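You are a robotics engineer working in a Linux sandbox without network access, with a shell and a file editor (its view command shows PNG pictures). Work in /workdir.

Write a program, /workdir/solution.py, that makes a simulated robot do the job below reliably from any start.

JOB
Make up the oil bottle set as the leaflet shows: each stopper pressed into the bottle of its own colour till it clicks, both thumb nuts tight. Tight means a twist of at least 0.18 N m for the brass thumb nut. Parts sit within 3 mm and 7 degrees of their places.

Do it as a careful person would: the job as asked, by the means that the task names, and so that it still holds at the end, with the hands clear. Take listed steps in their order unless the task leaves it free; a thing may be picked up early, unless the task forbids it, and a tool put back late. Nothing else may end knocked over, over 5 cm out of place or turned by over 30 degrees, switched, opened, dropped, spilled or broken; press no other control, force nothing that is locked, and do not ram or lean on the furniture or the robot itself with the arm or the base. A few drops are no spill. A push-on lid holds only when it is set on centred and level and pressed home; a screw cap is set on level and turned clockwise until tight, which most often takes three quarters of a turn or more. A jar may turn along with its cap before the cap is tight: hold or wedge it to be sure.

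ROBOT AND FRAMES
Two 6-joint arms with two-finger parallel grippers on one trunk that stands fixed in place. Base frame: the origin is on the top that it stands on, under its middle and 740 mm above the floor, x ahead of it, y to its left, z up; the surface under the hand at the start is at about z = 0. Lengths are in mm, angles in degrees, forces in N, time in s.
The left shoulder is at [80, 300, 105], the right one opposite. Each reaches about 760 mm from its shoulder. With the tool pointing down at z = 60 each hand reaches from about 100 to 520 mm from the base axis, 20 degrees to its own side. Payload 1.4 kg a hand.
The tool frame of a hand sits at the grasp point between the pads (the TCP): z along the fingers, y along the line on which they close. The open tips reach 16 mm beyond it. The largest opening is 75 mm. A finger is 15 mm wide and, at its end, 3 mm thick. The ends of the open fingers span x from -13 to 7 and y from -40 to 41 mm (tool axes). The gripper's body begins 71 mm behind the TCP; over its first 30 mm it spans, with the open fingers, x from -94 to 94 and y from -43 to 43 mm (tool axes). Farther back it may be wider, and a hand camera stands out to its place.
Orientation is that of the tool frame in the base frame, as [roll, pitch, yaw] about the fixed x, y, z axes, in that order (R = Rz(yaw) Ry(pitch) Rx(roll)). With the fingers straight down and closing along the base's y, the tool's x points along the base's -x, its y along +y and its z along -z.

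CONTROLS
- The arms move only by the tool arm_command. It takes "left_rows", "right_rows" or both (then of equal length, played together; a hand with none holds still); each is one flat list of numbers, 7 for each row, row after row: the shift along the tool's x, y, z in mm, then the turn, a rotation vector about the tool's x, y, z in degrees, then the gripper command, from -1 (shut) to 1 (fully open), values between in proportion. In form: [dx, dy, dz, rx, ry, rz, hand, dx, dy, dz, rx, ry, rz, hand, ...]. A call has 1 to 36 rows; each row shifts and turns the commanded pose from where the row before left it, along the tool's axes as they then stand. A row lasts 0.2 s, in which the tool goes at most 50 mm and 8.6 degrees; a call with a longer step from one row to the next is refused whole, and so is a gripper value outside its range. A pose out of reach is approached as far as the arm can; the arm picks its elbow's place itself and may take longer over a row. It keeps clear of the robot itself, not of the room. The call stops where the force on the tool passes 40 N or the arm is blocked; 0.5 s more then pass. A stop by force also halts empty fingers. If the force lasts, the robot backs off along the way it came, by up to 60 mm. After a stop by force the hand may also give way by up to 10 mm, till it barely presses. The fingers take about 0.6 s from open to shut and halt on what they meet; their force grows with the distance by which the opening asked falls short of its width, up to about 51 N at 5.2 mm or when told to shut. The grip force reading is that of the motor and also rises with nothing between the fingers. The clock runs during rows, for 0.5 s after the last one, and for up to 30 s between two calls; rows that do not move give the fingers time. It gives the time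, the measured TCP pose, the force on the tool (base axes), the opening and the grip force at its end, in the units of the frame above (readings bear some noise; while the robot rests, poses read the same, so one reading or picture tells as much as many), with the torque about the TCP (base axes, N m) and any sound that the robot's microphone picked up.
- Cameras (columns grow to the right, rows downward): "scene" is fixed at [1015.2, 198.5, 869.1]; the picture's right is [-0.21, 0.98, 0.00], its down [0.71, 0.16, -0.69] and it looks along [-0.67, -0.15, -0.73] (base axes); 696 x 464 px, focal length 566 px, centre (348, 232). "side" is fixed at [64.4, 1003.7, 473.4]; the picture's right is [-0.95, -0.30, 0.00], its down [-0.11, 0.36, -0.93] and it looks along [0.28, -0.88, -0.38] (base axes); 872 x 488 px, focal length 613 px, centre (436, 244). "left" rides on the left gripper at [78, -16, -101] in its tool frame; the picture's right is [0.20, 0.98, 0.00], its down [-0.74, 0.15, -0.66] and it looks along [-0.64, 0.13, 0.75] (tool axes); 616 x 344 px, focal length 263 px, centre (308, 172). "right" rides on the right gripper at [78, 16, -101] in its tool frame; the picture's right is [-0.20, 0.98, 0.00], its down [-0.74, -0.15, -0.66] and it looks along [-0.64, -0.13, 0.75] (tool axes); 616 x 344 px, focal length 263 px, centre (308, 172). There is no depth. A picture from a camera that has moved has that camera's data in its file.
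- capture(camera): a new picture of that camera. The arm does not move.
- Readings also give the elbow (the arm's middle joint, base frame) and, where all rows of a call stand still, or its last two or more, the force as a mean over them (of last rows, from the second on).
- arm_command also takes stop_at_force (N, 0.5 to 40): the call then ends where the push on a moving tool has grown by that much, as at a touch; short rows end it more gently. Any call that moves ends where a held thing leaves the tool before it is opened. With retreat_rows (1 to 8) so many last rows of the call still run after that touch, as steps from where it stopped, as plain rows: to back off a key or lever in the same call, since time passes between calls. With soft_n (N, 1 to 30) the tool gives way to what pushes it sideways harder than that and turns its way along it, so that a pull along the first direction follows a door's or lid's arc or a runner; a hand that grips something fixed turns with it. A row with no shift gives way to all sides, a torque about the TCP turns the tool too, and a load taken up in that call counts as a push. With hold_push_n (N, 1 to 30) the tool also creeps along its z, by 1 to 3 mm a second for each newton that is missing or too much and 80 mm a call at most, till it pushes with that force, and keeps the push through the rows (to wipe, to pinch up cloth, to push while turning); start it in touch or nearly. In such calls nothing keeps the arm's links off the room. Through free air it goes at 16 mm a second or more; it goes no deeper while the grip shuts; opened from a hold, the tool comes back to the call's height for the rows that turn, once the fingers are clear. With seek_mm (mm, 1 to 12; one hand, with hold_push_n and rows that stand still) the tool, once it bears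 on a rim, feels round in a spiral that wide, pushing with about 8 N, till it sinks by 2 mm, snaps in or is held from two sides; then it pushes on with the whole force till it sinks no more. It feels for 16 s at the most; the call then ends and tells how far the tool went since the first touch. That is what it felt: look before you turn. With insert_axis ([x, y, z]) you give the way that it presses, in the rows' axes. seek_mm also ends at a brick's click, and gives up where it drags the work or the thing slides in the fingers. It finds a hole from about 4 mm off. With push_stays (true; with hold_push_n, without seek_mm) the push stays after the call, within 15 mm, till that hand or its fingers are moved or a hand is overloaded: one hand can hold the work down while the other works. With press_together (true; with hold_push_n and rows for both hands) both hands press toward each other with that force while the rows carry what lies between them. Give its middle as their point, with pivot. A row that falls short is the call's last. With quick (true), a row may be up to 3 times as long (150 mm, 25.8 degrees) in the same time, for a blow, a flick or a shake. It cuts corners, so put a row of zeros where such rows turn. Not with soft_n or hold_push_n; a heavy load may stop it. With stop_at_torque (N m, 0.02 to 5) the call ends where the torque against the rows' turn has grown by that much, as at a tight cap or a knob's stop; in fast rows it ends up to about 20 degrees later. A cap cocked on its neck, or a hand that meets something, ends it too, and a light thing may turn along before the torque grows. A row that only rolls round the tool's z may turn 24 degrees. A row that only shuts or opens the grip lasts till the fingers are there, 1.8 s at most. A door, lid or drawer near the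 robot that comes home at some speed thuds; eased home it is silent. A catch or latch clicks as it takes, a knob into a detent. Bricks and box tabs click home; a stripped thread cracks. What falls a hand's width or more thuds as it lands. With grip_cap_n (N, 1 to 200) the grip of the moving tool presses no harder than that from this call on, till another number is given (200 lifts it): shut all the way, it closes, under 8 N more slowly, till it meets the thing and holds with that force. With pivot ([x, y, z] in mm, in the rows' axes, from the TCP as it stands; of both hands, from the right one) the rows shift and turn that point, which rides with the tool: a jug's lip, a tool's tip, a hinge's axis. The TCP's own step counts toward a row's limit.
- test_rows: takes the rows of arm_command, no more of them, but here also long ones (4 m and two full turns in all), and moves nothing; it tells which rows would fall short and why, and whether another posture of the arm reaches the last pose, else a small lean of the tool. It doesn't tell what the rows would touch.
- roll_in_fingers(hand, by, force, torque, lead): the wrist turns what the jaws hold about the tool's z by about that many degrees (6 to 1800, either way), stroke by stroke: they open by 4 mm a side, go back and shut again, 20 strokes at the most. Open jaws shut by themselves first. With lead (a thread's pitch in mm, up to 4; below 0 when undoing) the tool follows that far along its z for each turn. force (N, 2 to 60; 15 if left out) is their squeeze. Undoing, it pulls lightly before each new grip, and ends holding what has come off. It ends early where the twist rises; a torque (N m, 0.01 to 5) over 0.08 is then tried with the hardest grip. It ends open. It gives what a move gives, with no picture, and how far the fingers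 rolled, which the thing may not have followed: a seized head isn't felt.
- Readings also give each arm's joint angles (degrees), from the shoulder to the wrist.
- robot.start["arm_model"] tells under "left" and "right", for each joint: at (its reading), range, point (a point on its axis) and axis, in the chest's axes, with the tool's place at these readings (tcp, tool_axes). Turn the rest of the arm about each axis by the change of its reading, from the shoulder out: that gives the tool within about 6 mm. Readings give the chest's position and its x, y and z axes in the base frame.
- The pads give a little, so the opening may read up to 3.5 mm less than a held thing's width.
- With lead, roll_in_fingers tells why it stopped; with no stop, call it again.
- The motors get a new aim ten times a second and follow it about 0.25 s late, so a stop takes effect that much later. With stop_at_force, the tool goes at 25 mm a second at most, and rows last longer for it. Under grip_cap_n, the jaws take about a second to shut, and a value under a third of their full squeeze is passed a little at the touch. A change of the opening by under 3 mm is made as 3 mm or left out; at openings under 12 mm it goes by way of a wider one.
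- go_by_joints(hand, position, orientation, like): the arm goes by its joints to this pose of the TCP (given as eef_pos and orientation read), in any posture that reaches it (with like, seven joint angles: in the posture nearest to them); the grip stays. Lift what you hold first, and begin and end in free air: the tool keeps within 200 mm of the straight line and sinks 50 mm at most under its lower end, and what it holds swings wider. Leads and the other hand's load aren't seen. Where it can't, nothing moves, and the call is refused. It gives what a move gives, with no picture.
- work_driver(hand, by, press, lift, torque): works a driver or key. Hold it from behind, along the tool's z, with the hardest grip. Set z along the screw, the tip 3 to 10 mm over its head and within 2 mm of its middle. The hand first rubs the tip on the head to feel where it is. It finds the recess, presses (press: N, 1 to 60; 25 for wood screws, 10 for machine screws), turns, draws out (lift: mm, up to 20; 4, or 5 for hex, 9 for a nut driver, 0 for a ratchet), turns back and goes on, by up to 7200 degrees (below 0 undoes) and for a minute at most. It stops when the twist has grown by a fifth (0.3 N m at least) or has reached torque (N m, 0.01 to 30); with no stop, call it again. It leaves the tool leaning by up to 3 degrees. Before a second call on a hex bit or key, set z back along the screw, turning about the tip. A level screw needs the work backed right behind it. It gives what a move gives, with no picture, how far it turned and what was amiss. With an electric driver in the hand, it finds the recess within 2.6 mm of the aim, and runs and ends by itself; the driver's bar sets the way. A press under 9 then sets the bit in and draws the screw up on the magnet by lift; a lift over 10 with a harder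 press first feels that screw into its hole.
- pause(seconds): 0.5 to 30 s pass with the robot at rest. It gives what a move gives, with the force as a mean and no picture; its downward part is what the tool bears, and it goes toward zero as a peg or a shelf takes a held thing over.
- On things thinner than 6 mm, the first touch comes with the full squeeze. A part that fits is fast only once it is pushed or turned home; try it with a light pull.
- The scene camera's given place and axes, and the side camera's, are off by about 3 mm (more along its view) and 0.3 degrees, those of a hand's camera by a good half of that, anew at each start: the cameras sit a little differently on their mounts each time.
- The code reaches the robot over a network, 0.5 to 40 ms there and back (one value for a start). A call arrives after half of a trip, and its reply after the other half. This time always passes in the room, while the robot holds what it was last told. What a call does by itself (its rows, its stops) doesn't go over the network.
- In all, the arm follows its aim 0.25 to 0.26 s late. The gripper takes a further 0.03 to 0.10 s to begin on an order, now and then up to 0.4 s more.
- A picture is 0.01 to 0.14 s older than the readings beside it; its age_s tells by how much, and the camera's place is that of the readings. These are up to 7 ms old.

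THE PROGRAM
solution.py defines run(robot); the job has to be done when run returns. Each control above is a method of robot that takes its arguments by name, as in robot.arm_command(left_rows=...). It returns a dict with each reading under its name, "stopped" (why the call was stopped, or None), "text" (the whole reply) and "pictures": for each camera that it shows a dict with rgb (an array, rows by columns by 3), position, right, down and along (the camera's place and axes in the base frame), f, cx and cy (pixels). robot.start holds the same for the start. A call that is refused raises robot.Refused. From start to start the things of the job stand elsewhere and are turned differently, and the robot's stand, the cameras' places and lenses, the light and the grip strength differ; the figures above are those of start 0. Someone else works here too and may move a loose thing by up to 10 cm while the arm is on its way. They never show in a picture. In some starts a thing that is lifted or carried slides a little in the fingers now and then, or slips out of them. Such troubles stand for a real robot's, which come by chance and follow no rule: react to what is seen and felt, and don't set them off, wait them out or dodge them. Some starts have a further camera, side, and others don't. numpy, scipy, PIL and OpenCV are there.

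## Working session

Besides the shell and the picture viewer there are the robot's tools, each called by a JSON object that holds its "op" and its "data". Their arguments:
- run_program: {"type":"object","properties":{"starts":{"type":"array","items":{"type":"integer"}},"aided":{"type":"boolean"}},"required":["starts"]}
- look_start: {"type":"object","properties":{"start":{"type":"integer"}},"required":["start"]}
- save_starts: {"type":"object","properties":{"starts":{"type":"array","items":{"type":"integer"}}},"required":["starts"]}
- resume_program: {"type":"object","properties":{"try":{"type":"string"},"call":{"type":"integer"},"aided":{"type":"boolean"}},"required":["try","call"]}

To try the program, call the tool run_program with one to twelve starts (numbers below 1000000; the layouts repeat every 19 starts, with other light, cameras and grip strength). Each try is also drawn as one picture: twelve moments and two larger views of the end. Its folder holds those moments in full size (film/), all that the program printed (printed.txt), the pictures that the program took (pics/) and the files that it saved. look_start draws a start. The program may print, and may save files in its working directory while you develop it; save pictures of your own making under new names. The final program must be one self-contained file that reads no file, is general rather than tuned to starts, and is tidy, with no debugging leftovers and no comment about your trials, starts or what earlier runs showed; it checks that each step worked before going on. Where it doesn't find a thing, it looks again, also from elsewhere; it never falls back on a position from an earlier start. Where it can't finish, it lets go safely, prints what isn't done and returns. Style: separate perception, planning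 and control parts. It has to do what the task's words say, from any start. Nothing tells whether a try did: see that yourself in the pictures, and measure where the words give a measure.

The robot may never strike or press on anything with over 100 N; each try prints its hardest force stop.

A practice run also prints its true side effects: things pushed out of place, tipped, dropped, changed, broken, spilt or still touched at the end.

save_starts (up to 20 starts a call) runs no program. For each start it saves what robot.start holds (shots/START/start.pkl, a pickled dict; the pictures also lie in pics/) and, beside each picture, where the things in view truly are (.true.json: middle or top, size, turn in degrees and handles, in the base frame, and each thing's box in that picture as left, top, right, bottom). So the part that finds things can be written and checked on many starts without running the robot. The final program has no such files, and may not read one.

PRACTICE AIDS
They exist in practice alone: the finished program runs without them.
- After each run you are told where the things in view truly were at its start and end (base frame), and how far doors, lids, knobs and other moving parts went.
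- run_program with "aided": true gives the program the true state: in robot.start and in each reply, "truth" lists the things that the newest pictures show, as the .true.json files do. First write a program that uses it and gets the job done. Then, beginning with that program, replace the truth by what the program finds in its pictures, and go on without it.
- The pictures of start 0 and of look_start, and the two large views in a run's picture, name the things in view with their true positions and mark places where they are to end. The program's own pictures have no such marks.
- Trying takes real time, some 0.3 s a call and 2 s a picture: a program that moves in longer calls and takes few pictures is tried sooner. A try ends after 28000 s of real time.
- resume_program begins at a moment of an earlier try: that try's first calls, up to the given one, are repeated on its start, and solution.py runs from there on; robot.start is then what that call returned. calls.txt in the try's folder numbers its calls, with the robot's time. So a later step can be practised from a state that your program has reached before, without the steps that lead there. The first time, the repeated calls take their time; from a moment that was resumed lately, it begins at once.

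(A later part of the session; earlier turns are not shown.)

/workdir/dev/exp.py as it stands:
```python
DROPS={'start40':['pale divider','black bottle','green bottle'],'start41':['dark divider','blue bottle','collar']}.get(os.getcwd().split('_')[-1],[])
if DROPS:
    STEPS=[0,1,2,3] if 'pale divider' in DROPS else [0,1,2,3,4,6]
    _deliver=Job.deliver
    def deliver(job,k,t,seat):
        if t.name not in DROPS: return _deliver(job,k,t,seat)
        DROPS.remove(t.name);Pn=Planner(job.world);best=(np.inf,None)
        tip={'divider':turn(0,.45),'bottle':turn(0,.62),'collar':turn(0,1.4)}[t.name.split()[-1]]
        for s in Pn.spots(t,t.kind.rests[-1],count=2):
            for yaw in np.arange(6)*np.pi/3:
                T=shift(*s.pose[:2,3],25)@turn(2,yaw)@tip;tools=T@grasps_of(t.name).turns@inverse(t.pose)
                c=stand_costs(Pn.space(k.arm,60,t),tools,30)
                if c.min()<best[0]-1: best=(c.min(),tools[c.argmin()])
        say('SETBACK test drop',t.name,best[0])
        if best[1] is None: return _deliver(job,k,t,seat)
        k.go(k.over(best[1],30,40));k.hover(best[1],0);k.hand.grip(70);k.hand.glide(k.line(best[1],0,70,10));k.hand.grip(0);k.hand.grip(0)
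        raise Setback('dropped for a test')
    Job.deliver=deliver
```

```bash
cd /workdir && : > dev/exp.py && cat src/a_head.py src/b_shapes.py
```

```text
"""Makes up the oil bottle set."""
import collections
import contextlib
import functools
import itertools
import re

import cv2
import numpy as np
from scipy.linalg import block_diag
from scipy.sparse.csgraph import dijkstra
from scipy.spatial import ConvexHull
from scipy.spatial.distance import cdist
from scipy.spatial.transform import Rotation

# ======================================================================
# Geometry
# ======================================================================
RAD = np.pi / 180
UP = np.array([0.0, 0.0, 1.0])


def unit(v):
    v = np.asarray(v, float)
    return v / np.maximum(np.linalg.norm(v, axis=-1, keepdims=True), 1e-12)


def dot(a, b):
    return (a * b).sum(-1)


def rot(vector):
    return Rotation.from_rotvec(np.array(vector, float)).as_matrix()


def rotvec(matrix):
    return Rotation.from_matrix(matrix).as_rotvec()


def frame(rotation=None, place=(0, 0, 0)):
    """A 4 x 4 pose (or a stack of them)."""
    rotation = np.eye(3) if rotation is None else rotation
    place = np.asarray(place, float)
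    pose = np.zeros(np.broadcast_shapes(rotation.shape[:-2], place.shape[:-1]) + (4, 4))
    pose[..., :3, :3] = rotation
    pose[..., :3, 3] = place
    pose[..., 3, 3] = 1
    return pose


def shift(x=0.0, y=0.0, z=0.0):
    return frame(None, (x, y, z))


def turn(axis, angle):
    """The pose of a turn about coordinate axis 0, 1 or 2."""
    pose = np.zeros(np.shape(angle) + (4, 4)) + np.eye(4)
    i, j = (axis + 1) % 3, (axis + 2) % 3
    pose[..., i, i] = pose[..., j, j] = np.cos(angle)
    pose[..., j, i], pose[..., i, j] = np.sin(angle), -np.sin(angle)
    return pose


def inverse(pose):
    back = np.swapaxes(pose[..., :3, :3], -1, -2)
    return frame(back, -(back @ pose[..., :3, 3:])[..., 0])


def carry(pose, points):
    """Points taken from a pose's own axes into those of its parent."""
    points = np.asarray(points, float)
    if points.ndim == 1:
        return pose[..., :3, :3] @ points + pose[..., :3, 3]
    return points @ np.swapaxes(pose[..., :3, :3], -1, -2) + pose[..., None, :3, 3]


def nudged(pose, step):
    """The pose after a step (turn, shift) given in its own axes."""
    return pose @ frame(rot(step[:3]), step[3:])


def step_between(first, second):
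    """The step (turn, shift) in the first pose's axes that leads to the second."""
    change = inverse(first) @ second
    return np.concatenate([rotvec(change[..., :3, :3]), change[..., :3, 3]], -1)


def yaw_of(pose):
    return np.arctan2(pose[1, 0], pose[0, 0])


def wrapped(angle, period=2 * np.pi):
    return (angle + period / 2) % period - period / 2


def adjoint(pose):
    """Takes a step in a pose's own axes into those of its parent."""
    rotation = pose[:3, :3]
    return np.block([[rotation, np.zeros((3, 3))],
                     [np.cross(pose[:3, 3], rotation.T).T, rotation]])


def spread(degrees, millimetres):
    """The covariance of a step with these standard deviations."""
    return np.diag(np.r_[np.ones(3) * degrees * RAD, np.ones(3) * millimetres] ** 2)


def moved(pose, by):
    """The pose shifted along its parent's axes."""
    return frame(None, by) @ pose
# ======================================================================
# Shapes of the parts
# ======================================================================
class Solid:
    """A convex piece of a shape."""

    def __init__(self, points):
        self.points = np.asarray(points, float)
        planes = ConvexHull(self.points).equations
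        self.planes = planes[np.unique(planes.round(4), axis=0, return_index=True)[1]]
        self.middle = (self.points.min(0) + self.points.max(0)) / 2
        self.radius = np.linalg.norm(self.points - self.middle, axis=1).max()

    def depth(self, points):
        """About the distance of points from the surface, below zero inside."""
        return (points @ self.planes[:, :3].T + self.planes[:, 3]).max(-1)

    def hides(self, points, eye, grow):
        """Which points the piece, grown by so many mm, hides from the eye."""
        sight = eye - points
        part = np.clip(dot(self.middle - points, sight) / dot(sight, sight), 0, 1)
        miss = points + part[:, None] * sight - self.middle
        hidden = dot(miss, miss) < (self.radius + abs(grow)) ** 2
        if hidden.any():
            start = points[hidden] @ self.planes[:, :3].T + self.planes[:, 3] - grow
            rate = sight[hidden] @ self.planes[:, :3].T
            cross = -start / np.where(np.abs(rate) < 1e-9, 1e-9, rate)
            enter = np.where(rate <= -1e-9, cross, 0).max(1)
            leave = np.where(rate > -1e-9, cross, 1).min(1)
            hidden[hidden] = np.maximum(enter, 0) < np.minimum(leave, 1)
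        return hidden


def corners(low, high):
    return np.array(list(itertools.product(*zip(low, high))), float)


def circle(count):
    angle = (np.arange(count) + 0.5) * 2 * np.pi / count
    return np.stack([np.cos(angle), np.sin(angle), 0 * angle], 1)


def section(count, square):
    """Outward directions round a circle or a rounded square, and the square's own points."""
    out = circle(count)
    if not square:
        return out, 0 * out
    corner, flat = out[:count // 4:2], np.linspace(0.8, -0.8, 7)[:, None]
    out = np.vstack([corner, 0 * flat + (0, 1, 0)])
    flat = np.vstack([np.sign(corner), flat * (1, 0, 0) + (0, 1, 0)])
    return [np.vstack(carry(turn(2, np.arange(4) * np.pi / 2), part)) for part in (out, flat)]


def mirrored(low, high, axes=(0, 1)):
    signs = itertools.product(*[(1, -1) if k in axes else (1,) for k in range(3)])
    return [(np.multiply(low, sign), np.multiply(high, sign)) for sign in signs]


class Shape:
    """Solids, sharp edges and smooth skins of a thing, in its own axes.

    An edge sample is a row of point, tangent, the normals of its two faces and
    its paint.  A skin is a grid of points with their normals."""

    def __init__(self):
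        self.solids, self.skins = [], []
        self.edges = np.zeros((0, 13))

    def _edge(self, points, tangent, first, second, paint):
        rows = np.broadcast_arrays(points, tangent, first, second)
        rows = np.hstack([*rows, np.full((len(points), 1), PAINTS.index(paint))])
        self.edges = np.vstack([self.edges, rows])

    def boxes(self, boxes, paint, spacing=3.0):
        """Adds boxes (low corner, high corner) as one piece, without seams."""
        solids = [Solid(corners(*box)) for box in boxes]
        self.solids += solids
        axes = np.eye(3)
        for box, along, sides in itertools.product(boxes, range(3), np.ndindex(2, 2)):
            low, high = np.sort(np.array(box, float), axis=0)
            count = max(1, int((high - low)[along] / spacing))
            points = np.zeros((count, 3))
            points[:, along] = low[along] + (np.arange(count) + 0.5) * (high - low)[along] / count
            normals = []
            for axis, side in zip(((along + 1) % 3, (along + 2) % 3), sides):
                points[:, axis] = (low, high)[side][axis]
                normals.append(axes[axis] * (2 * side - 1))
            filled = [np.min([s.depth(points + 0.2 * (a * normals[0] + b * normals[1]))
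                              for s in solids], 0) < 0 for a, b in ((1, -1), (-1, 1), (1, 1))]
            self._edge(points[~np.any(filled, 0)], axes[along], *normals, paint)
            for k in (0, 1):
                hollow = filled[k] & filled[2] & ~filled[1 - k]
                self._edge(points[hollow], axes[along], -normals[k], normals[1 - k], "crease")
        return self

    def rim(self, radius, z, first, second, paint, at=(0, 0, 0), square=0.0):
        """Adds a round edge between two faces with normals (outward, up)."""
        out, flat = section(4 * int(np.clip(radius * 0.8, 4, 14)), square)
        points = np.add(at, radius * out + square * flat + z * UP)
        faces = [out * a + UP * b for a, b in (first, second)]
        self._edge(points, np.cross(UP, out), *faces, paint)
        return self

    def turned(self, profile, paint, at=(0, 0, 0)):
        """Adds a turned body.  Its profile runs up the outside in rows of radius, height
        and, where the section is a rounded square, half the length of its flats."""
        rows = np.array([(*row, 0)[:3] for row in profile], float)
        run = np.diff(rows, axis=0)
        normal = unit(np.stack([run[:, 1], -run[:, 0] - run[:, 2]], 1))
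        sharp = dot(normal[:-1], normal[1:]) < np.cos(48 * RAD)
        for k in np.flatnonzero(sharp):
            convex = normal[k, 0] * normal[k + 1, 1] > normal[k, 1] * normal[k + 1, 0]
            self.rim(*rows[k + 1, :2], normal[k], normal[k + 1], paint if convex else "crease",
                     at, rows[k + 1, 2])
        out, flat = section(48, rows[:, 2].any())
        for piece in np.split(np.arange(len(run)), np.flatnonzero(sharp) + 1):
            levels = []
            for k in piece:
                count = max(2, int(np.hypot(*run[k, :2]) / 2.0))
                levels += [rows[k] + run[k] * (n + 0.5) / count for n in range(count)]
            radius, z, square = np.array(levels).T[:, :, None, None]
            if np.ptp(z) > 1 and radius.max() > 0 and run[piece, 1].sum() > 0:
                grid = np.add(at, radius * out + square * flat + z * UP)
                rise = np.gradient(grid, axis=0)
                self.skins.append((grid, unit(np.cross(np.cross(UP, out), rise)),
                                   PAINTS.index(paint)))
        return self

    def plug(self, profile, at=(0, 0, 0)):
        """Adds the convex solid round a turned profile."""
        out = circle(16)
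        self.solids.append(Solid(np.vstack([
            np.add(at, row[0] * out + row[1] * UP + (*row, 0)[2] * np.sign(out))
            for row in profile])))
        return self

    def tube(self, inner, outer, low, high):
        out = circle(12)
        for pair in zip(out, np.roll(out, 1, 0)):
            self.solids.append(Solid([r * o + z * UP for o in pair for r in (inner * 1.03, outer)
                                      for z in (low, high)]))
        return self

    def join(self, other, at):
        """Adds the solids and sharp edges of another shape."""
        self.solids += [Solid(solid.points + at) for solid in other.solids]
        self.edges = np.vstack([self.edges, other.edges + np.r_[at, np.zeros(10)]])
        return self

    def outline(self, eye):
        """The edges that face an eye: points, the normals of the planes through them and the
        eye (pointing off the thing), their paints, and whether each lies on the silhouette."""
        points, tangent, first, second = (self.edges[:, k:k + 3] for k in (0, 3, 6, 9))
        paint = self.edges[:, 12].astype(int)
        sight = unit(eye - points)
        facing = np.stack([dot(first, sight), dot(second, sight)])
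        hollow = paint == CREASE
        seen = np.where(hollow, facing.min(0) > 0.15, facing.max(0) > 0.02)
        seen &= (facing.min(0) < 0.02) & (paint != FAINT) | (facing.min(0) > 0.12)
        across = np.cross(tangent, sight)
        seen &= dot(across, across) > 0.04
        across = unit(across) * np.where(dot(across, first + second) < 0, -1, 1)[:, None]
        found = [(points[seen], across[seen], paint[seen], (facing.min(0) < 0.02)[seen])]
        for grid, normal, colour in self.skins:
            lean = dot(normal, eye - grid)
            for axis in (0, 1):
                here = np.nonzero(lean * np.roll(lean, -1, axis) < 0)
                if axis == 0:
                    here = tuple(index[here[0] < len(lean) - 1] for index in here)
                beside = list(here)
                beside[axis] = (here[axis] + 1) % lean.shape[axis]
                beside = tuple(beside)
                part = (lean[here] / (lean[here] - lean[beside]))[:, None]
                found.append((grid[here] + part * (grid[beside] - grid[here]),
                              unit(normal[here] + part * (normal[beside] - normal[here])),
                              np.full(len(part), colour), np.ones(len(part), bool)))
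        return [np.concatenate(column) for column in zip(*found)]


CREASE, FAINT = 0, 1
PAINTS = ("crease", "faint", "oak", "beech", "brass", "pale", "dark", "green", "blue", "black", "white")
STUDS = (-82, 82)
THREAD_PITCH, THREAD_LENGTH = 1.0, 6.8


def caddy_shape():
    boxes = [((-94, -68, 0), (94, 68, 9)),
             *mirrored((2.6, 57, 1), (68, 68, 45)), *mirrored((-9, 62.6, 1), (9, 68, 45), [1]),
             *mirrored((57, 3.4, 1), (68, 68, 45)), *mirrored((62.6, -9, 1), (68, 9, 45), [0]),
             *mirrored((73.4, -10.5, 1), (90.8, 10.5, 184.2), [0])]
    shape, stud = Shape().boxes(boxes, "oak"), [(2.9, 184.2), (2.9, 208), (2.1, 209.1), (0, 209.1)]
    for x in STUDS:
        shape.turned(stud, "brass", (x, 0, 0)).plug(stud[:3], (x, 0, 0))
    return shape


def bottle_shape(paint):
    body = [(7.5, 2.5, 17.3), (7.5, 81, 17.3), (7.6, 85.5, 16.6), (8.5, 89, 13), (12, 94.5, 1.5)]
    neck = [(11.8, 97), (11.8, 128), (8.5, 128), (8.5, 100)]
    return (Shape().turned([(0, 2.5, 17.3), *body, *neck], paint).plug(body)
            .tube(8.5, 11.8, 92, 128))


def ring_shape(inner, outer, low, high, paint):
    middle = (inner, (low + high) / 2)
    profile = [middle, (inner, low), (outer, low), (outer, high), (inner, high), middle]
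    return Shape().turned(profile, paint).tube(inner, outer, low, high)


def nut_shape():
    boss = [(0, 0), (6.6, 0), (6.6, 4)]
    return ring_shape(3.2, 12.7, 4, 16, "brass").turned(boss, "brass").plug(boss[1:])


def stopper_shape(paint):
    head, cork = [(13.1, 0), (13.1, 12.8), (8.5, 17.6)], [(5.9, -16), (7.9, -12.6), (7.9, 0)]
    return (Shape().turned([(7.9, 0), *head, (0, 18)], paint).turned([(0, -16), *cork], "oak")
            .rim(13.1, 12.8, (1, 0), (0.7, 0.7), "faint").rim(8.4, 17.8, (0.7, 0.7), (0, 1), "faint")
            .rim(7.9, -0.1, (1, 0), (0, -1), "crease").plug(head).plug(cork))


def divider_shape(half, slot, band, paint):
    return Shape().boxes([((-61.5, -half, band[0]), (61.5, half, band[1])),
                          *mirrored((slot, -half, 0), (61.5, half, 56), [0])], paint)


def bar_shape(size, holes, radius, paint):
    shape = Shape().boxes([(np.multiply(size, (-0.5, -0.5, 0)), np.multiply(size, (0.5, 0.5, 1)))],
                          paint)
    for x in holes:
        shape.rim(radius, size[2], (0, 1), (-1, 0), paint, (x, 0, 0))
    return shape


def rest_shape():
    return Shape().boxes([((-66.7, -21.7, 0), (66.7, 21.7, 4)),
                          *mirrored((53.2, -21.7, 1), (66.7, 21.7, 23), [0])], "beech")


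def leaflet_shape():
    shape = Shape().boxes([((-211, 0, 0), (211, 2, 299))], "white", 8)
    return shape.join(Shape().boxes([((78, -0.5, 12), (175, 0, 83))], "oak", 5), (0, 0, 0))


class Kind:
    """A sort of thing.

    hull: boxes (low corner, high corner, radius of the upright edges) that hold it.
    rests: its poses on the table, but for their place and turn; the usual one first.
    turns: how many turns about its own z look alike.
    mark: a point of it and the paint that shows there."""

    def __init__(self, shape, hull, turns, mark, rests=(np.eye(4),), carries=(), most_lean=0,
                 weight=0.1):
        self.shape, self.turns, self.mark, self.rests = shape, turns, mark, rests
        self.most_lean, self.weight = most_lean, weight
        low, high, self.rounding = (np.array(column, float) for column in zip(*hull))
        self.middles, self.halves = (low + high) / 2, np.abs(high - low) / 2
        self.bounds = corners((self.middles - self.halves).min(0), (self.middles + self.halves).max(0))
        self.middle, self.size = self.bounds.mean(0), np.linalg.norm(np.ptp(self.bounds, axis=0))
        self.carries, self.loaded = carries, Shape().join(shape, (0, 0, 0)) if carries else shape
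        for name, at in carries:
            self.loaded.join(KINDS[name].shape, at)

    def period(self, rest):
        """After how many degrees about the upright it looks alike, resting so."""
        return 360 / self.turns if rest[2, 2] > 0.99 else 360

    def balls(self):
        """Balls (middle, radius) that roughly fill the hull."""
        balls = []
        for middle, half in zip(self.middles, self.halves):
            radius = max(half.min(), half.max() / 9)
            spans = [np.linspace(-h, h, int(h / radius + 1.7)) for h in np.maximum(half - radius, 0)]
            balls += [(*(middle + at), radius * 1.1) for at in itertools.product(*spans)]
        return np.array(balls)

    def distance(self, points):
        """How far points in its axes lie outside the hull."""
        out = np.abs(points[..., None, :] - self.middles) - self.halves
        flat = out[..., :2] + self.rounding[:, None]
        flat = (np.linalg.norm(np.maximum(flat, 0), axis=-1) + np.minimum(flat.max(-1), 0)
                - self.rounding)
        high = out[..., 2]
        return (np.hypot(np.maximum(flat, 0), np.maximum(high, 0))
                + np.minimum(np.maximum(flat, high), 0)).min(-1)


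def block(x, y, low, high, rounding=0, at=0):
    return (at - x, -y, low), (at + x, y, high), rounding


def disc(radius, low, high, at=0):
    return block(radius, radius, low, high, radius, at)


def lying(height, tilt=90):
    return shift(z=height) @ turn(1, tilt * RAD)


COLOURS = ("black", "green", "blue", "white")
KINDS = {}
KINDS["caddy"] = Kind(caddy_shape(), [
    block(94, 68, 0, 9), *[(*box, 0) for box in mirrored((57, -68, 0), (68, 68, 45), [0])
                           + mirrored((-68, 57, 0), (68, 68, 45), [1])],
    *[block(9, 10.5, 0, 184.2, 0, x) for x in STUDS], *[disc(3, 184, 209, x) for x in STUDS]],
    2, ((0, 0, 30), "oak"), most_lean=15, weight=3.8)
KINDS["pale divider"] = Kind(divider_shape(3, 2.6, (0, 28), "pale"), [block(61.5, 3, 0, 56)],
                             2, ((0, 0, 20), "pale"), [shift(z=3) @ turn(0, np.pi / 2)])
KINDS["dark divider"] = Kind(divider_shape(2, 3.6, (28, 56), "dark"), [block(61.5, 2, 0, 56)],
                             2, ((0, 0, 36), "dark"), [shift(z=2) @ turn(0, np.pi / 2)])
KINDS["handle"] = Kind(bar_shape((192, 22, 12), STUDS, 4, "oak"), [block(96, 11, 0, 12)],
                       2, ((0, 0, 6), "oak"), weight=0.4)
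KINDS["rack"] = Kind(bar_shape((150, 90, 20), (), 0, "beech"), [block(75, 45, 0, 20)],
                     1, ((0, 0, 20), "beech"),
                     carries=(("pale divider", (0, -24, 6)), ("dark divider", (0, 24, 6))))
KINDS["rest"] = Kind(rest_shape(), [block(67, 22, 0, 4), block(7, 22, 0, 23, 0, -60),
                                    block(7, 22, 0, 23, 0, 60)],
                     2, ((0, 0, 29), "oak"), carries=(("handle", (0, 0, 23)),))
KINDS["block"] = Kind(bar_shape((210, 40, 24), (-78, -26, 26, 78), 9.5, "beech"),
                      [block(105, 20, 0, 24)], 2, ((0, 0, 24), "beech"))
KINDS["leaflet"] = Kind(leaflet_shape(), [((-212, -2, -5), (212, 30, 300), 0)],
                        1, ((126, 0, 48), "oak"), [turn(0, -29.5 * RAD)])
KINDS["collar"] = Kind(ring_shape(13.8, 19.9, 0, 11, "oak"), [disc(20, 0, 11)], 24,
                       ((0, 0, 8), "oak"), [np.eye(4), lying(19.9)])
KINDS["nut"] = Kind(nut_shape(), [disc(13, 0, 16)], 24, ((0, 0, 12), "brass"),
                    [np.eye(4), lying(12.7)], weight=0.4)
for _colour in COLOURS:
    KINDS[_colour + " bottle"] = Kind(
        bottle_shape(_colour), [block(25, 25, 0, 87, 7), block(19, 19, 80, 93, 10), disc(12, 90, 128)],
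        4, ((0, 0, 50), _colour), [np.eye(4), lying(24.8)], most_lean=35, weight=2.3)
    KINDS[_colour + " stopper"] = Kind(
        stopper_shape(_colour), [disc(13.2, 0, 18), disc(8, -16, 0)], 24,
        ((0, 0, -8), "oak") if _colour in ("white", "black") else ((0, 0, 8), _colour),
        [lying(13.3, 93)])
```

```bash
cd /workdir && cat src/h_control.py src/j_job.py
```

```text
# ======================================================================
# Control: driving the arms
# ======================================================================
STICKING = np.array([0.18, 0.3, 0.25, 0.3, 0.25, 0.22]) * RAD
FADING = (2.2, -2.0, 1.7, -1.45, 1.2, -1.0, 0.8, -0.55, 0.3, 0)


class Setback(Exception):
    """A step went wrong in a way that a new attempt may mend."""


class NoWay(Setback):
    """An arm has no free way to where it was to go."""


class Hand:
    """Drives one arm through joint angles, given as its readings should show them.

    The joints stick and trail their command, so fine moves shake them a little and lead them
    by the lag that was last seen."""

    def __init__(self, robot, world, arm):
        self.robot, self.world, self.arm = robot, world, arm
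        self.aim, self.width, self.lag = arm.reading.copy(), 75.0, np.zeros(6)
        self.weight, self.sounds = 0.0, []

    def joints(self):
        return joints_for(self.arm.side, self.arm.reading)

    def command(self):
        return joints_for(self.arm.side, self.aim)

    def send(self, joints, width=None, **options):
        """Plays commanded joint angles, one set a row; tells whether all rows were played."""
        if not np.isfinite(joints).all():
            raise Setback("that is out of the %s arm's reach" % self.arm.name)
        self.width = float(np.clip(self.width if width is None else width, 0, 75))
        rows, aims = [], [self.aim]
        for aim in tool_pose(self.arm.side, np.array(joints)):
            size = np.linalg.norm(step_between(aims[-1], aim).reshape(2, 3), axis=1)
            for left in range(int(max(size / (8.4 * RAD, 49))) + 1, 0, -1):
                step = step_between(aims[-1], aim) / left
                angles, way = (step[:3] / RAD).round(2), step[3:].round(1)
                rows.append([*way, *angles, self.width / 37.5 - 1])
                aims.append(nudged(aims[-1], np.r_[angles * RAD, way]))
        for first in range(0, len(rows), 36):
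            flat = np.ravel(rows[first:first + 36]).tolist()
            reply = self.robot.arm_command(**{self.arm.name + "_rows": flat}, **options)
            self.world.read(reply)
            self.aim = aims[min(first + 36, len(rows))]
            self.sounds += re.findall(r"\w+", str(reply.get("heard", "")))
            say(*[line for line in reply["text"].split("\n") if "heard" in line or "stopped" in line or "out of reach" in line])
            if reply["stopped"]:
                self.anchor(reply)
                raise Setback("the %s arm was %s" % (self.arm.name, reply["stopped"]))
            if "out of reach" in reply["text"]:
                self.anchor(reply)
                return False
        return True

    def anchor(self, reply):
        """Makes the command known again, after the robot has cut some rows short."""
        name, self.aim = self.arm.name, self.arm.reading.copy()
        with contextlib.suppress(self.robot.Refused):
            self.world.read(self.robot.go_by_joints(
                hand=name, position=list(reply[name + "_eef_pos"]),
                orientation=list(reply[name + "_orientation"]),
                like=list(reply[name + "_joint angles"])))

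    def led(self, joints, push=0.0):
        """The command that holds these angles against the load's weight and pushes down there."""
        force = np.multiply.outer(push - self.weight, UP)
        return joints + self.lag - giving_way(self.arm.side, joints, force)

    def travel(self, path, pace=1.0):
        """Goes briskly through waypoints, easing into each."""
        rows, start = [], self.command()
        for end in self.led(np.asarray(path)):
            poses = tool_pose(self.arm.side, np.linspace(start, end, 12))
            steps = np.linalg.norm(step_between(poses[:-1], poses[1:]).reshape(-1, 2, 3), axis=2)
            count = int(17 / pace * (steps / (8 * RAD, 44)).max()) + 2
            part = np.linspace(0, 1, count + 1)[1:, None]
            rows += list(start + (end - start) * part ** 2 * (3 - 2 * part))
            start = end
        self.send(rows + rows[-1:])
        if self.distance_to(path[-1]) > 25:
            raise Setback("the %s arm was held up on its way" % self.arm.name)

    def distance_to(self, joints):
        """How far the hand is from its pose at these joint angles, in mm, turning counted in."""
        step = step_between(self.arm.reading, tool_pose(self.arm.side, np.nan_to_num(joints)))
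        return np.linalg.norm(step[3:]) + 100 * np.linalg.norm(step[:3])

    def check_near(self, target):
        """Fine moves aren't planned round obstacles, so they have to be short."""
        if self.distance_to(target) > 75:
            raise Setback("the %s hand is too far from its work" % self.arm.name)

    def settle(self, target, width=None, strength=1.0):
        """Goes the short way to joint angles in free air and shakes the joints into place."""
        self.check_near(target)
        goal = self.led(target)
        way = np.where(goal > self.command(), 1, -1)
        count = int(joint_distance(target, self.joints()) / (1.5 * RAD))
        rows = list(np.linspace(self.command(), goal, count + 1)[1:])
        rows += [goal + way * STICKING * size for size in FADING if abs(size) <= 2.2 * strength]
        if self.send(rows, width):
            self.lag += 0.3 * np.clip(target - self.joints(), -0.4 * RAD, 0.4 * RAD)

    def glide(self, targets, width=None, shake=1.3, push=0.0):
        """Goes through joint angles, one set a row, keeping the joints from sticking."""
        self.check_near(targets[0])
        signs = (-1) ** (np.arange(len(targets))[:, None] + np.array([0, 0, 1, 0, 0, 1]))
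        goals = self.led(targets, push)
        rows = list(goals + signs * STICKING * shake)
        tail = [goals[-1] + signs[-1] * STICKING * shake * size for size in (-0.7, 0.4, 0)]
        return self.send(rows + (tail if shake else rows[-1:]), width)

    def grip(self, width, force=200):
        return self.send([self.command()] * (4 if width or force == 200 else 6), width, grip_cap_n=force)
# ======================================================================
# Control: moving about, taking and setting down
# ======================================================================
class Worker:
    """One arm with its hand and camera, and the simple things that it can do."""

    def __init__(self, robot, world, arm, crew):
        self.world, self.arm, self.crew = world, arm, crew
        self.hand, self.low = Hand(robot, world, arm), False
        self.origin, self.width, self.clumsy = None, None, False

    def partner(self):
        return self.crew[self.world.partner(self.arm)]

    def load(self):
        return next((thing for thing in self.world.known() if thing.parent is self.arm), None)

    def go(self, goal, width=None):
        """Goes to joint angles by a free way, after the other arm has parked."""
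        self.partner().park()
        self.move(goal, width)

    def park(self):
        if joint_distance(self.arm.joints, parking(self.arm.side)) > 3 * RAD:
            self.move(parking(self.arm.side))

    def move(self, goal, width=None):
        """Goes to joint angles by a free way, and opens the fingers there."""
        space = Planner(self.world).space(self.arm, self.arm.opening, self.load(), True,
                                          [self.world.partner(self.arm).joints])
        way = find_way(space, self.hand.joints(), goal) if joint_room(goal) > -0.5 * RAD else None
        if way is None:
            raise NoWay("no free way for the %s arm" % self.arm.name)
        self.hand.travel(way, 0.7 if self.load() else 1.0)
        if width and width != self.hand.width:
            self.hand.grip(width)

    def up(self, tool):
        return UP if self.load() else way_up(tool)

    def over(self, tool, least, most):
        """The joint angles that hold the tool as high over a pose as is handy."""
        joints = self.arm.joints_to(moved(tool, np.outer(np.linspace(most, least, 8), self.up(tool))))
        return joints[np.argmax(np.minimum(joint_room(joints), 1.5 * RAD))]

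    def line(self, tool, start, end, step):
        """The joint angles, a row apart, on the way up through a tool pose."""
        heights = np.linspace(start, end, int(abs(end - start) / step) + 2)[1:]
        joints = self.arm.joints_to(moved(tool, np.outer(heights, self.up(tool))))
        joints = joints[joint_room(joints) > -1.5 * RAD]
        if not len(joints):
            raise Setback("that is out of the %s arm's reach" % self.arm.name)
        return within_range(joints, 0.3 * RAD)

    def hover(self, tool, height):
        self.hand.settle(self.line(tool, height + 1, height, 9)[-1])

    def rise(self, least, most, width=None):
        """Lifts the tool."""
        tool, self.low = self.arm.where(), False
        top = np.linalg.norm((self.arm.tool_at(self.over(tool, least, most)) - tool)[:3, 3])
        self.hand.glide(self.line(tool, 0, np.nan_to_num(top, nan=least), 6), width, 0.8)

    def sight(self, *things, nudges=(0, 3, 10), everywhere=False):
        """Looks at things through the cameras that are near them, and through the others if one
        isn't seen.  Gives for each a fit, False if it is missing, or None without a good view."""
        world, own = self.world, self.arm.name
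        names = [name for name in world.cameras if name != own and world.faces(name, things[-1])]
        near = [own] + [name for name in names if everywhere or world.faces(name, things[-1], 420)]
        far, extras = [name for name in names if name not in near], max(0, 3 - len(things))
        fits = world.look(near, *things, extras=extras, nudges=nudges)
        if far and not all(fits):
            others = world.look(far, *things, extras=extras, nudges=nudges)
            fits = [fit if fit or other is None else other for fit, other in zip(fits, others)]
        return fits

    def watch(self, points, postures):
        """Takes the idle hand's camera to where it sees the other hand's work from the side."""
        goal = Planner(self.world).vantage(self.arm, points, postures)
        if goal is not None:
            with contextlib.suppress(NoWay):
                self.move(goal, 75)

    def view(self, points, near, distance, **wishes):
        """Takes the hand's camera to where it sees these points; tells whether it could."""
        held, planner = self.load(), Planner(self.world)
        space = planner.space(self.arm, self.arm.opening if held else 75, held, True)
        goal = planner.viewpoint(space, points, near, distance, **wishes)
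        if goal is not None:
            self.go(goal, None if held else 75)
        return goal is not None

    def examine(self, thing, near):
        """Has a close look at a thing from a little way off these joint angles."""
        axis = thing.where()[:3, 2] * (1, 1, 0)
        if not self.view(thing.points(), near, 170 + thing.kind.size / 2, shunned=axis):
            return
        world, family = self.world, [*thing.carriers(), thing]
        if len(family) == 1 and thing.kind.size < 150:
            if world.recheck(self.arm.name, thing) is not False:
                return
        elif self.sight(*family, nudges=(0, 3, 12, 45))[-1]:
            return
        elif len(family) > 1:
            world.judge(thing, world.look([self.arm.name], *family)[-1])
        raise Setback("the %s isn't where it was" % thing.name)

    def reach(self, move):
        """Brings the open fingers round a thing; gives the tool's pose in the thing's axes."""
        try:
            return self.approach(move)
        except Setback:
            move.thing.fumbles.append((self.arm, move.thing.where() @ move.hold))
            raise

    def approach(self, move):
        arm, thing, hand = self.arm, move.thing, self.hand
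        lift, first = grasps_of(thing.name).lift, thing.where()

        def tool():
            spin = yaw_of(inverse(thing.where()) @ first) if thing.kind.turns == 4 else 0
            return thing.where() @ turn(2, spin) @ move.hold

        hand.grip(move.width + 2 * move.spare)
        self.go(self.over(tool(), lift, lift + 20))
        for attempt in range(4):
            if not self.sight(*thing.carriers()[-1:], thing)[-1]:
                if thing.parent is None and is_loose(thing):
                    self.world.recheck(arm.name, thing)
                raise Setback("the %s isn't where it was" % thing.name)
            aside = np.cross((tool() - arm.where())[:3, 3], self.up(tool()))
            if attempt and np.linalg.norm(aside) < 1.5:
                break
            self.hover(tool(), lift - 4)
        self.low, self.width = True, move.width
        hand.glide(self.line(tool(), lift - 4, 0, 4), shake=1.0)
        self.world.look([arm.name], thing, extras=1)
        if np.linalg.norm((tool() - arm.where())[:3, 3]) > 1.5:
            hand.settle(self.line(tool(), 1, 0, 9)[-1], strength=0.7)
        if np.linalg.norm((tool() - arm.where())[:3, 3] / (4, 4, 7.5)) > 1:
            raise Setback("the %s hand doesn't get to the %s" % (arm.name, thing.name))
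        return inverse(thing.where()) @ tool()

    def take(self, move):
        """Picks a thing up."""
        thing, lift = move.thing, grasps_of(move.thing.name).lift
        hold = self.reach(move)
        self.origin, self.clumsy = (thing.parent, thing.pose, thing.freedom), False
        self.world.note_grasp(self.arm, thing, hold)
        self.hand.grip(0)
        say("gripped", thing.name, "opening", self.arm.opening)
        self.hand.weight = thing.kind.weight
        self.rise(lift, lift + 15)
        self.check_hold(thing)

    def holds(self):
        return -4.5 < self.arm.opening - self.width < 5

    def check_hold(self, thing, *others, everywhere=False):
        """Measures a held thing in the fingers, and other things beside it."""
        if not self.holds():
            raise Setback("the %s isn't in the fingers" % thing.name)
        seen = self.sight(*others, thing, nudges=(0, 2, 7), everywhere=everywhere)
        if others and not any(seen[:-1]):
            raise Setback("the %s isn't where it was" % others[-1].name)

    def open_up(self):
        self.hand.weight = 0.0
        self.hand.glide(self.hand.joints()[None], shake=0.7)
        self.hand.grip(self.width + 2 * NARROW + 1)

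    def let_go(self, thing, seat, spin):
        """Opens the fingers and notes the thing as lying in a seat."""
        self.open_up()
        self.world.note_release(thing, seat, spin)
        seat.holder, seat.turned = thing, 0.0

    def withdraw(self):
        """Makes ready for a new attempt: notes what has left the fingers and lifts the hand."""
        thing = self.load()
        if thing and not self.holds():
            self.hand.weight = 0.0
            thing.fumbles.append((self.arm, self.arm.where()))
            parent, pose, freedom = self.origin
            if parent and np.linalg.norm((parent.where() @ pose - thing.where())[:2, 3]) < 15:
                thing.put(parent, pose, 9 * freedom, freedom)
            else:
                self.world.lose(thing)
        if self.low:
            if not self.load():
                self.open_up()
            self.rise(30, 65)

    def press(self):
        """Presses down what the fingers hold, harder stroke by stroke; tells whether it clicked."""
        stroke = np.array([0.25, 0.5, 0.75, 0.92, 1, 1, 1, 0.7, 0.35, 0])
        joints = np.tile(self.hand.joints(), (len(stroke), 1))
        for force in (11, 15, 19, 23, 27, 31):
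            self.hand.sounds = []
            self.hand.glide(joints, shake=0.5, push=force * stroke)
            say("  pressed", force, self.hand.sounds, self.arm.reading[:3, 3], self.arm.force)
            if {"snap", "click"} & set(self.hand.sounds):
                return True
        return False


class Screwing:
    """Turns a nut clockwise on its stud, the hand swinging round it stroke by stroke."""

    TIGHT = 0.18

    def __init__(self, worker, seat, move, span):
        self.worker, self.arm, self.hand = worker, worker.arm, worker.hand
        self.seat, self.move, self.span, self.nut = seat, move, span, move.thing

    def joints(self, start, end):
        angles = np.linspace(start, end, int(abs(end - start) / (7.5 * RAD)) + 2)[1:]
        return within_range(self.arm.joints_to(self.nut.where() @ turn(2, -angles) @ self.move.hold))

    def grip(self, force):
        self.hand.grip(0, force)
        if not self.worker.holds():
            raise Setback("the nut isn't in the fingers")

    def run_down(self):
        """One stroke with a light grip, which slips once the nut is down."""
        self.grip(12)
        self.hand.glide(self.joints(0, self.span), shake=0.4, push=1.5)
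        return self.span

    def tighten(self):
        """One stroke with a hard grip, in steps that shorten as the twist grows.  Gives the angle
        turned, or None once the nut has borne well over the twist that makes it tight."""
        self.grip(200)
        angle, twists = 0.0, [0.0] * 5
        while angle < self.span - 3 * RAD:
            angle += np.clip((2.6 * self.TIGHT - twists[-1]) / STIFFNESS[-1], 0.8 * RAD, 3 * RAD)
            self.hand.glide(self.joints(angle, angle), shake=0.4, push=1.5)
            twists.append(self.arm.torque[2])
            say("   twist %.0f T %.2f" % (angle / RAD, twists[-1]), self.arm.force, self.arm.opening)
            if min(twists[-2:]) > 1.8 * self.TIGHT or np.mean(twists[-5:]) > 1.55 * self.TIGHT:
                return None
        return angle

    def swing_back(self, angle):
        world, nut, move = self.worker.world, self.nut, self.move
        self.hand.glide(self.joints(angle, angle), shake=0.4)
        self.hand.grip(move.width + 2 * move.spare)
        self.seat.turned += angle / (2 * np.pi)
        world.note_turn(nut, self.seat, angle)
        self.hand.glide(self.joints(angle, 0), shake=0.8)
        if not self.worker.sight(world["caddy"], world["handle"], nut, nudges=(0, 3))[-1]:
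            raise Setback("the nut isn't where it was")
        say("  stroke %.1f" % self.seat.turned, nut.pose[:3, 3], world["handle"].pose[:3, 3])
        if np.linalg.norm((nut.where() @ move.hold - self.arm.where())[:3, 3]) > 1.5:
            self.hand.settle(self.joints(0, 0)[0], strength=0.7)

    def carry_out(self):
        """Tells whether the nut came tight."""
        self.worker.reach(self.move)
        while self.seat.turned < THREAD_LENGTH / THREAD_PITCH:
            self.swing_back(self.run_down())
        for _ in range(int(4 * np.pi / self.span) + 1):
            angle = self.tighten()
            if angle is None:
                return True
            self.swing_back(angle)
        return False


class Insertion:
    """Brings a held thing down into its seat, by eye and by feel."""

    PECKS = 14

    def __init__(self, worker, thing, seat, spin):
        self.worker, self.world, self.arm, self.hand = worker, worker.world, worker.arm, worker.hand
        self.thing, self.seat, self.spin, self.aside = thing, seat, spin, np.eye(4)
        self.supports = [*seat.support.carriers(), seat.support, *seat.beside] if seat.support else []
        self.planned = self.tool()

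    def goal(self):
        return self.seat.place() @ self.aside @ self.spin

    def tool(self):
        return self.goal() @ inverse(self.thing.pose)

    def above(self):
        return self.worker.over(self.tool(), self.seat.lift, self.seat.lift + 18)

    def offsets(self):
        """How far points all over the thing lie from where they are to go."""
        points = self.thing.points()
        return points - carry(self.goal() @ inverse(self.thing.where()), points)

    def height(self):
        return self.offsets()[:, 2].mean()

    def miss(self):
        return np.linalg.norm(self.offsets()[:, :2], axis=1).max()

    def look(self, everywhere=False):
        self.worker.check_hold(self.thing, *self.supports, everywhere=everywhere)
        say("   miss", step_between(self.goal(), self.thing.where()) * DEG, "F", self.arm.force)
        if self.seat.support and np.linalg.norm(step_between(self.planned, self.tool())[:3]) > 9 * RAD:
            raise Setback("the %s has turned in the fingers" % self.thing.name)

    def call_witness(self):
        """Has the other hand's camera watch, as one camera tells little about depth."""
        gate = self.seat.gates[0]
        postures = self.arm.joints_to(moved(self.tool(), np.outer((gate + 4, 0, gate + 50), UP)))
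        if np.isfinite(postures[0]).all():
            points = self.thing.points() - self.offsets()
            self.worker.partner().watch(np.vstack([points + (gate + 4) * UP, points[::2] + (gate - 10) * UP]),
                                        postures[np.isfinite(postures).all(1)])

    def lower(self, end, step):
        self.hand.glide(self.worker.line(self.tool(), self.height(), end, step))

    def align(self, height):
        for _ in range(3):
            self.worker.hover(self.tool(), height)
            self.look()
            if self.miss() < self.seat.play + 0.5:
                break

    def pattern(self, number):
        """How far aside to aim in this try: not at all at first, then along a widening spiral."""
        radius = (self.seat.play + 0.4) * np.sqrt(max(number - 1, 0))
        twist = np.sin(4.1 * number) * radius / self.thing.kind.size * (self.thing.kind.turns < 24)
        return shift(radius * np.cos(2.4 * number), radius * np.sin(2.4 * number)) @ turn(2, twist)

    def pass_gate(self, gate):
        """Gets the thing past one rim.  Where it bears on it, it is lifted and aimed anew."""
        over = gate + 4
        for number in range(self.PECKS):
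            if not over - 1.5 < self.height() < over + 5:
                self.lower(over, 5)
            self.aside = self.pattern(number)
            if number or gate == self.seat.gates[0]:
                self.align(over)
            self.lower(max(gate - 9, -2), 1.3)
            self.world.note_touch(self.arm)
            if self.height() < gate - 4:
                self.look()
            say("  gate", gate, number, "height %.1f" % self.height())
            if self.height() < gate - 4:
                self.aside = np.eye(4)
                return self.world.note_inside(self.thing, self.seat)
            over = np.clip(self.height(), gate, gate + 6) + 4
            self.world.note_bump(self.thing, self.seat)
        self.worker.clumsy = True
        raise Setback("the %s doesn't go in" % self.thing.name)

    def carry_out(self):
        self.worker.go(self.above())
        if self.seat.gates:
            self.call_witness()
        self.look(everywhere=bool(self.supports))
        self.worker.low = True
        for gate in self.seat.gates:
            self.pass_gate(gate)
        rests = self.seat.support and not self.seat.early
        self.lower(self.seat.early - (4.5 if rests else 2), 3.5)
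        self.world.note_touch(self.arm)
        self.look()
        height = self.height() - self.seat.early
        say("  down %.1f" % height)
        if height > 7 or rests and (height < -3 or self.miss() > 5):
            self.worker.clumsy = True
            raise Setback("the %s doesn't come to rest in its place" % self.thing.name)
```

```bash
cd /workdir && cat src/k_flow.py; cat dev/dbg.py
```

```text
# ======================================================================
# Control: the job as a whole
# ======================================================================
class Job:
    """Fills the seats in the leaflet's order and mends what goes wrong on the way."""

    def __init__(self, robot):
        self.world = World(robot)
        self.crew = {}
        self.crew.update({arm: Worker(robot, self.world, arm, self.crew)
                          for arm in self.world.arms.values()})
        self.seats, self.label_votes = seats_of(self.world), 0.0

    def unfold(self):
        """Lifts both hands clear of the table, whatever stands on it."""
        for arm, worker in self.crew.items():
            joints = worker.hand.joints() - (0, 25 * RAD, 0, 0, 0, 0)
            worker.hand.travel([joints, parking(arm.side)])

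    def inspect(self, name):
        picture = self.world.inspect(name)
        if self.world["caddy"].found and abs(self.label_votes) < 1.9:
            self.label_votes += self.world.label_votes(picture)

    def look_round(self):
        """Inspects the table through the fixed cameras and those of the empty hands."""
        for name in self.world.cameras:
            if name not in SIDES:
                self.inspect(name)
        for arm, worker in self.crew.items():
            if not self.carrier():
                worker.go(lookout(arm.side), 75)
                self.inspect(arm.name)

    def look_at(self, points, distance):
        """Inspects some points from well above, through the nearer hand's camera."""
        place = points.mean(0)
        workers = self.carrier()[:1] if self.carrier() else self.crew.values()
        for worker in sorted(workers, key=lambda worker: -worker.arm.side * place[1]):
            if worker.view(points, facing(worker.arm.side, place), distance, lowest=200):
                return self.inspect(worker.arm.name)

    def search(self, wanted, views):
        """Looks where the table is least known, until none of the wanted things is missing."""
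        for _ in range(views):
            if not wanted():
                break
            say("search", [thing.name for thing in self.world.things if not thing.found])
            points = self.world.unseen_place()
            self.look_at(points, 330)
            self.world.coverage += 0.1 * (cdist(GROUND, points).min(1) < 50)

    def survey(self):
        """Finds all things, and tells the caddy's front from its back."""
        world, caddy = self.world, self.world["caddy"]
        self.look_round()
        self.search(lambda: any(not thing.found for thing in world.things), 6)
        for side in (-1, 1) * 2:
            if caddy.found and abs(self.label_votes) < 1.9:
                self.look_at(carry(caddy.where(), corners((-40, 75 * side, 20), (40, 90 * side, 30))), 280)
        if abs(self.label_votes) < 0.5:
            raise Setback("the caddy's label hasn't been seen")
        if self.label_votes < 0:
            world.belief.recast(caddy, turn(2, np.pi))
        self.label_votes = np.inf

    def spares(self, name):
        """The known things of a name that haven't been seated."""
        seated = [seat.holder for seat in self.seats if seat.is_filled()]
        return [thing for thing in self.world.known() if thing.name == name and thing not in seated]

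    def fetch(self, plan):
        """Plans a move, has a close look at its thing, plans anew and picks the thing up."""
        move, examined = plan(), []
        while np.isfinite(move.cost):
            worker, thing = self.crew[move.arm], move.thing
            if (worker, thing) in examined:
                say("==", thing.name, worker.arm.name, "%.1f" % move.cost, "to", move.seat.support and move.seat.support.name, move.seat.pose[:3, 3], "hold", step_between(np.eye(4), move.hold @ inverse(POINTING_DOWN)) * DEG)
                worker.take(move)
                return worker, thing, move.seat
            lift, seen = grasps_of(thing.name).lift, thing.where()
            worker.examine(thing, worker.over(seen @ move.hold, lift, lift + 20))
            examined.append((worker, thing))
            change = np.abs(step_between(seen, thing.where()))
            if move.seat.support or (change > [0.1] * 3 + [8] * 3).any():
                move = plan()
        raise Setback("no way found to take the next part to its place")

    def deliver(self, worker, thing, seat):
        """Sets a held thing into a seat; on the table instead if it can't be reached as it is held."""
        cost, spin = Planner(self.world).setting(worker.arm, thing, seat)
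        if seat.support and np.isfinite(cost):
            worker.examine(seat.support, Insertion(worker, thing, seat, spin).above())
            cost, spin = Planner(self.world).setting(worker.arm, thing, seat)
        if not np.isfinite(cost):
            return self.put_aside(worker, thing, seat if seat.support else None)
        Insertion(worker, thing, seat, spin).carry_out()
        seat.fast, lift = False, grasps_of(thing.name).lift
        try:
            seat.fast = seat.is_pressed() and worker.press()
        finally:
            worker.let_go(thing, seat, spin)
        worker.rise(lift, lift + 20)
        if seat.support is None:
            self.world.recheck(worker.arm.name, thing, 0)
        elif worker.sight(*thing.carriers(), thing, nudges=(0, 3))[-1] is False:
            say("released unseen", thing.name)
            self.confirm(worker, thing)

    def confirm(self, worker, thing):
        """Looks from other sides for a thing that didn't show in its seat."""
        for _ in range(3):
            with contextlib.suppress(Setback):
                return worker.examine(thing, worker.hand.joints())
            if not thing.found:
                raise Setback("the %s isn't in its place" % thing.name)

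    def put_aside(self, worker, thing, seat=None):
        """Sets a held thing on the table: a part where it suits, the caddy where it stood."""
        planner, stood = Planner(self.world), Seat(thing.name, None, worker.origin[1])
        if thing.name == "caddy" and np.isfinite(planner.setting(worker.arm, thing, stood)[0]):
            thing.fumbles.append((worker.arm, stood.pose @ inverse(thing.pose)))
            return self.deliver(worker, thing, stood)
        spot = planner.resting_place(worker.arm, thing, seat)
        if spot is None:
            raise Setback("no place found to put down the %s" % thing.name)
        self.deliver(worker, thing, spot)

    def carrier(self):
        return next(((worker, worker.load()) for worker in self.crew.values() if worker.load()), None)

    def place_caddy(self):
        """Moves the caddy to where both arms can work on it, if need be."""
        caddy, left = self.world["caddy"], [seat for seat in self.seats if not seat.is_filled()]
        if self.carrier():
            self.put_aside(*self.carrier())
        stand = Planner(self.world).better_stand(left)
        if stand is None:
            return
        say("stand", stand.pose[:3, 3], yaw_of(stand.pose) / RAD)
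        for thing in Planner(self.world).in_the_way(stand.pose, 16):
            self.deliver(*self.fetch(lambda: Planner(self.world).clearing(thing, stand)))
        self.deliver(*self.fetch(lambda: Planner(self.world).direct(caddy, stand)))

    def fill(self, seat):
        """Brings a thing into a seat, by way of the table if need be."""
        for _ in range(5):
            self.search(lambda: not self.world["caddy"].found
                        or not (seat.is_filled() or self.spares(seat.name)), 10)
            if seat.is_filled():
                return
            if not self.world["caddy"].found or not self.spares(seat.name):
                raise Setback("the caddy or the %s can't be found" % seat.name)
            if not self.carrier():
                self.deliver(*self.fetch(
                    lambda: Planner(self.world).next_move(self.spares(seat.name), seat)))
                continue
            worker, thing = self.carrier()
            if thing.name != seat.name:
                self.put_aside(worker, thing)
            elif worker.clumsy and is_loose(thing):
                self.put_aside(worker, thing, seat)
            else:
                self.deliver(worker, thing, seat)
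        if not seat.is_filled():
            raise Setback("the %s isn't in its place yet" % seat.name)

    def fasten(self, seat):
        """Screws a seated nut tight, or presses a seated stopper home."""
        thing, planner = seat.holder, Planner(self.world)
        move, span = planner.swing(thing) if seat.name == "nut" else (planner.regrip(thing), 0)
        if not np.isfinite(move.cost):
            raise Setback("no way found to get at the %s" % thing.name)
        say("== fasten", thing.name, move.arm.name, "%.1f" % move.cost, span / RAD)
        worker = self.crew[move.arm]
        worker.examine(thing, worker.over(thing.where() @ move.hold, 24, 44))
        if span:
            seat.fast = Screwing(worker, seat, move, span).carry_out()
        else:
            worker.reach(move)
            worker.hand.grip(0)
            seat.fast = worker.holds() and worker.press()
        worker.withdraw()
        if not seat.fast:
            thing.fumbles.append((move.arm, thing.where() @ move.hold))
            raise Setback("the %s isn't fast" % thing.name)

    def complete(self, seat):
        self.fill(seat)
        if not seat.is_done():
            self.fasten(seat)

    def review(self):
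        """Parks the hands and looks over the finished set once more."""
        world, caddy = self.world, self.world["caddy"]
        self.look_at(caddy.points(), 300)
        self.clear_away()
        self.look_round()
        if not caddy.found:
            raise Setback("the caddy isn't where it was")

    def clear_away(self):
        """Lifts the hands off their work and parks those that are empty."""
        for worker in self.crew.values():
            worker.withdraw()
        for name in self.world.cameras:
            if name not in SIDES and self.world["caddy"].found:
                self.world.look([name], self.world["caddy"], nudges=(0, 3, 12, 45))
        for worker in self.crew.values():
            if not worker.load():
                worker.park()

    def attempt(self, step, *arguments):
        """Does a step, again after a setback; tells whether it worked."""
        for tries in range(7):
            try:
                if tries:
                    self.clear_away()
                    self.look_round()
                step(*arguments)
                return True
            except (Setback, self.world.robot.Refused) as setback:
                print("Setback:", setback)
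                say("SETBACK", setback)
        return False

    def open_seats(self):
        return [seat for seat in self.seats if not seat.is_done()]

    def perform(self):
        self.unfold()
        if not self.attempt(self.survey):
            return
        self.attempt(self.place_caddy)
        for _ in range(2 * len(self.seats)):
            if not self.open_seats() or not self.attempt(self.complete, self.open_seats()[0]):
                break
        self.attempt(self.review)

    def leave(self):
        """Puts down what a hand still holds, and parks the hands."""
        if self.carrier():
            self.put_aside(*self.carrier())
        self.clear_away()


def run(robot):
    job = Job(robot)
    job.perform()
    job.attempt(job.leave)
    for seat in job.open_seats():
        print("Not done: the %s %s." % (seat.name, "isn't fast" if seat.is_filled() else "isn't in place"))
    if not job.open_seats():
        print("The set is made up.")
from dv import *
import lib,os
from rec import Recorder
T0=time.time();S={'w':None,'r':None}
def fm(a): return '['+' '.join('%.1f'%v for v in a)+']' if isinstance(a,np.ndarray) else str(a)
def say(*a):
    if not a: return
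    with open('say.txt','a') as f: f.write('%d #%d p%d '%(time.time()-T0,S['r'].n,S['w'].pictures_taken if S['w'] else 0)+' '.join(fm(x) for x in a)+'\n')
lib.say=say;lib.DEG=DEG
_look=World.look
def look(s,names,*focus,**k):
    S['w']=s;r=_look(s,names,*focus,**k);os.makedirs('ov',exist_ok=True)
    for i,p in enumerate(s.pictures):
        it=[];n=s.pictures_taken-len(names)+1+i;R=[s.verdicts[t].get(p) for t in focus]
        for t,f in zip(focus,R):
            T=s.belief.between(p.camera,t)[0];it.append((Contour(p,t.kind.shape,T,s.scenery(p,[t])),T,(0,255,255) if f else (255,0,0)))
        im=overlay(p,it,2);cv2.putText(im,'p%d '%n+' '.join('%s %s'%(t.name,'%.2f'%f.matched if f else f) for t,f in zip(focus,R)),(5,22),0,.7,(255,255,0),2)
        cv2.imwrite('ov/%d.jpg'%n,im[...,::-1],[1,85])
    return r
World.look=look
def wrap(robot):
    S['r']=Recorder(robot);return S['r']
def save_state(k,name):
    r=k.world.robot;k.world.robot=None;pic=k.world.pictures;k.world.pictures=[];k.world.verdicts={}
    for h in k.crew.values(): h.hand.robot=None
    kinds=[t.kind for t in k.world.things]
    for t in k.world.things: t.kind=None
    pickle.dump(k,open(f'state_{r.n}_{name}.pkl','wb'))
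    for t,x in zip(k.world.things,kinds): t.kind=x
    k.world.robot=r;k.world.pictures=pic
    for h in k.crew.values(): h.hand.robot=r
def load_state(path,r):
    k=pickle.load(open(path,'rb'));k.world.robot=r;r.n=int(os.path.basename(path).split('_')[1]);S['w']=k.world;k.world.pictures=[]
    for t in k.world.things: t.kind=KINDS[t.name]
    for h in k.crew.values(): h.hand.robot=r
    return k
def tr(key):
    return [(t['centre'],t['yaw'],t['tilt']) for t in S['r'].truth or [] if key in t['name']]
```

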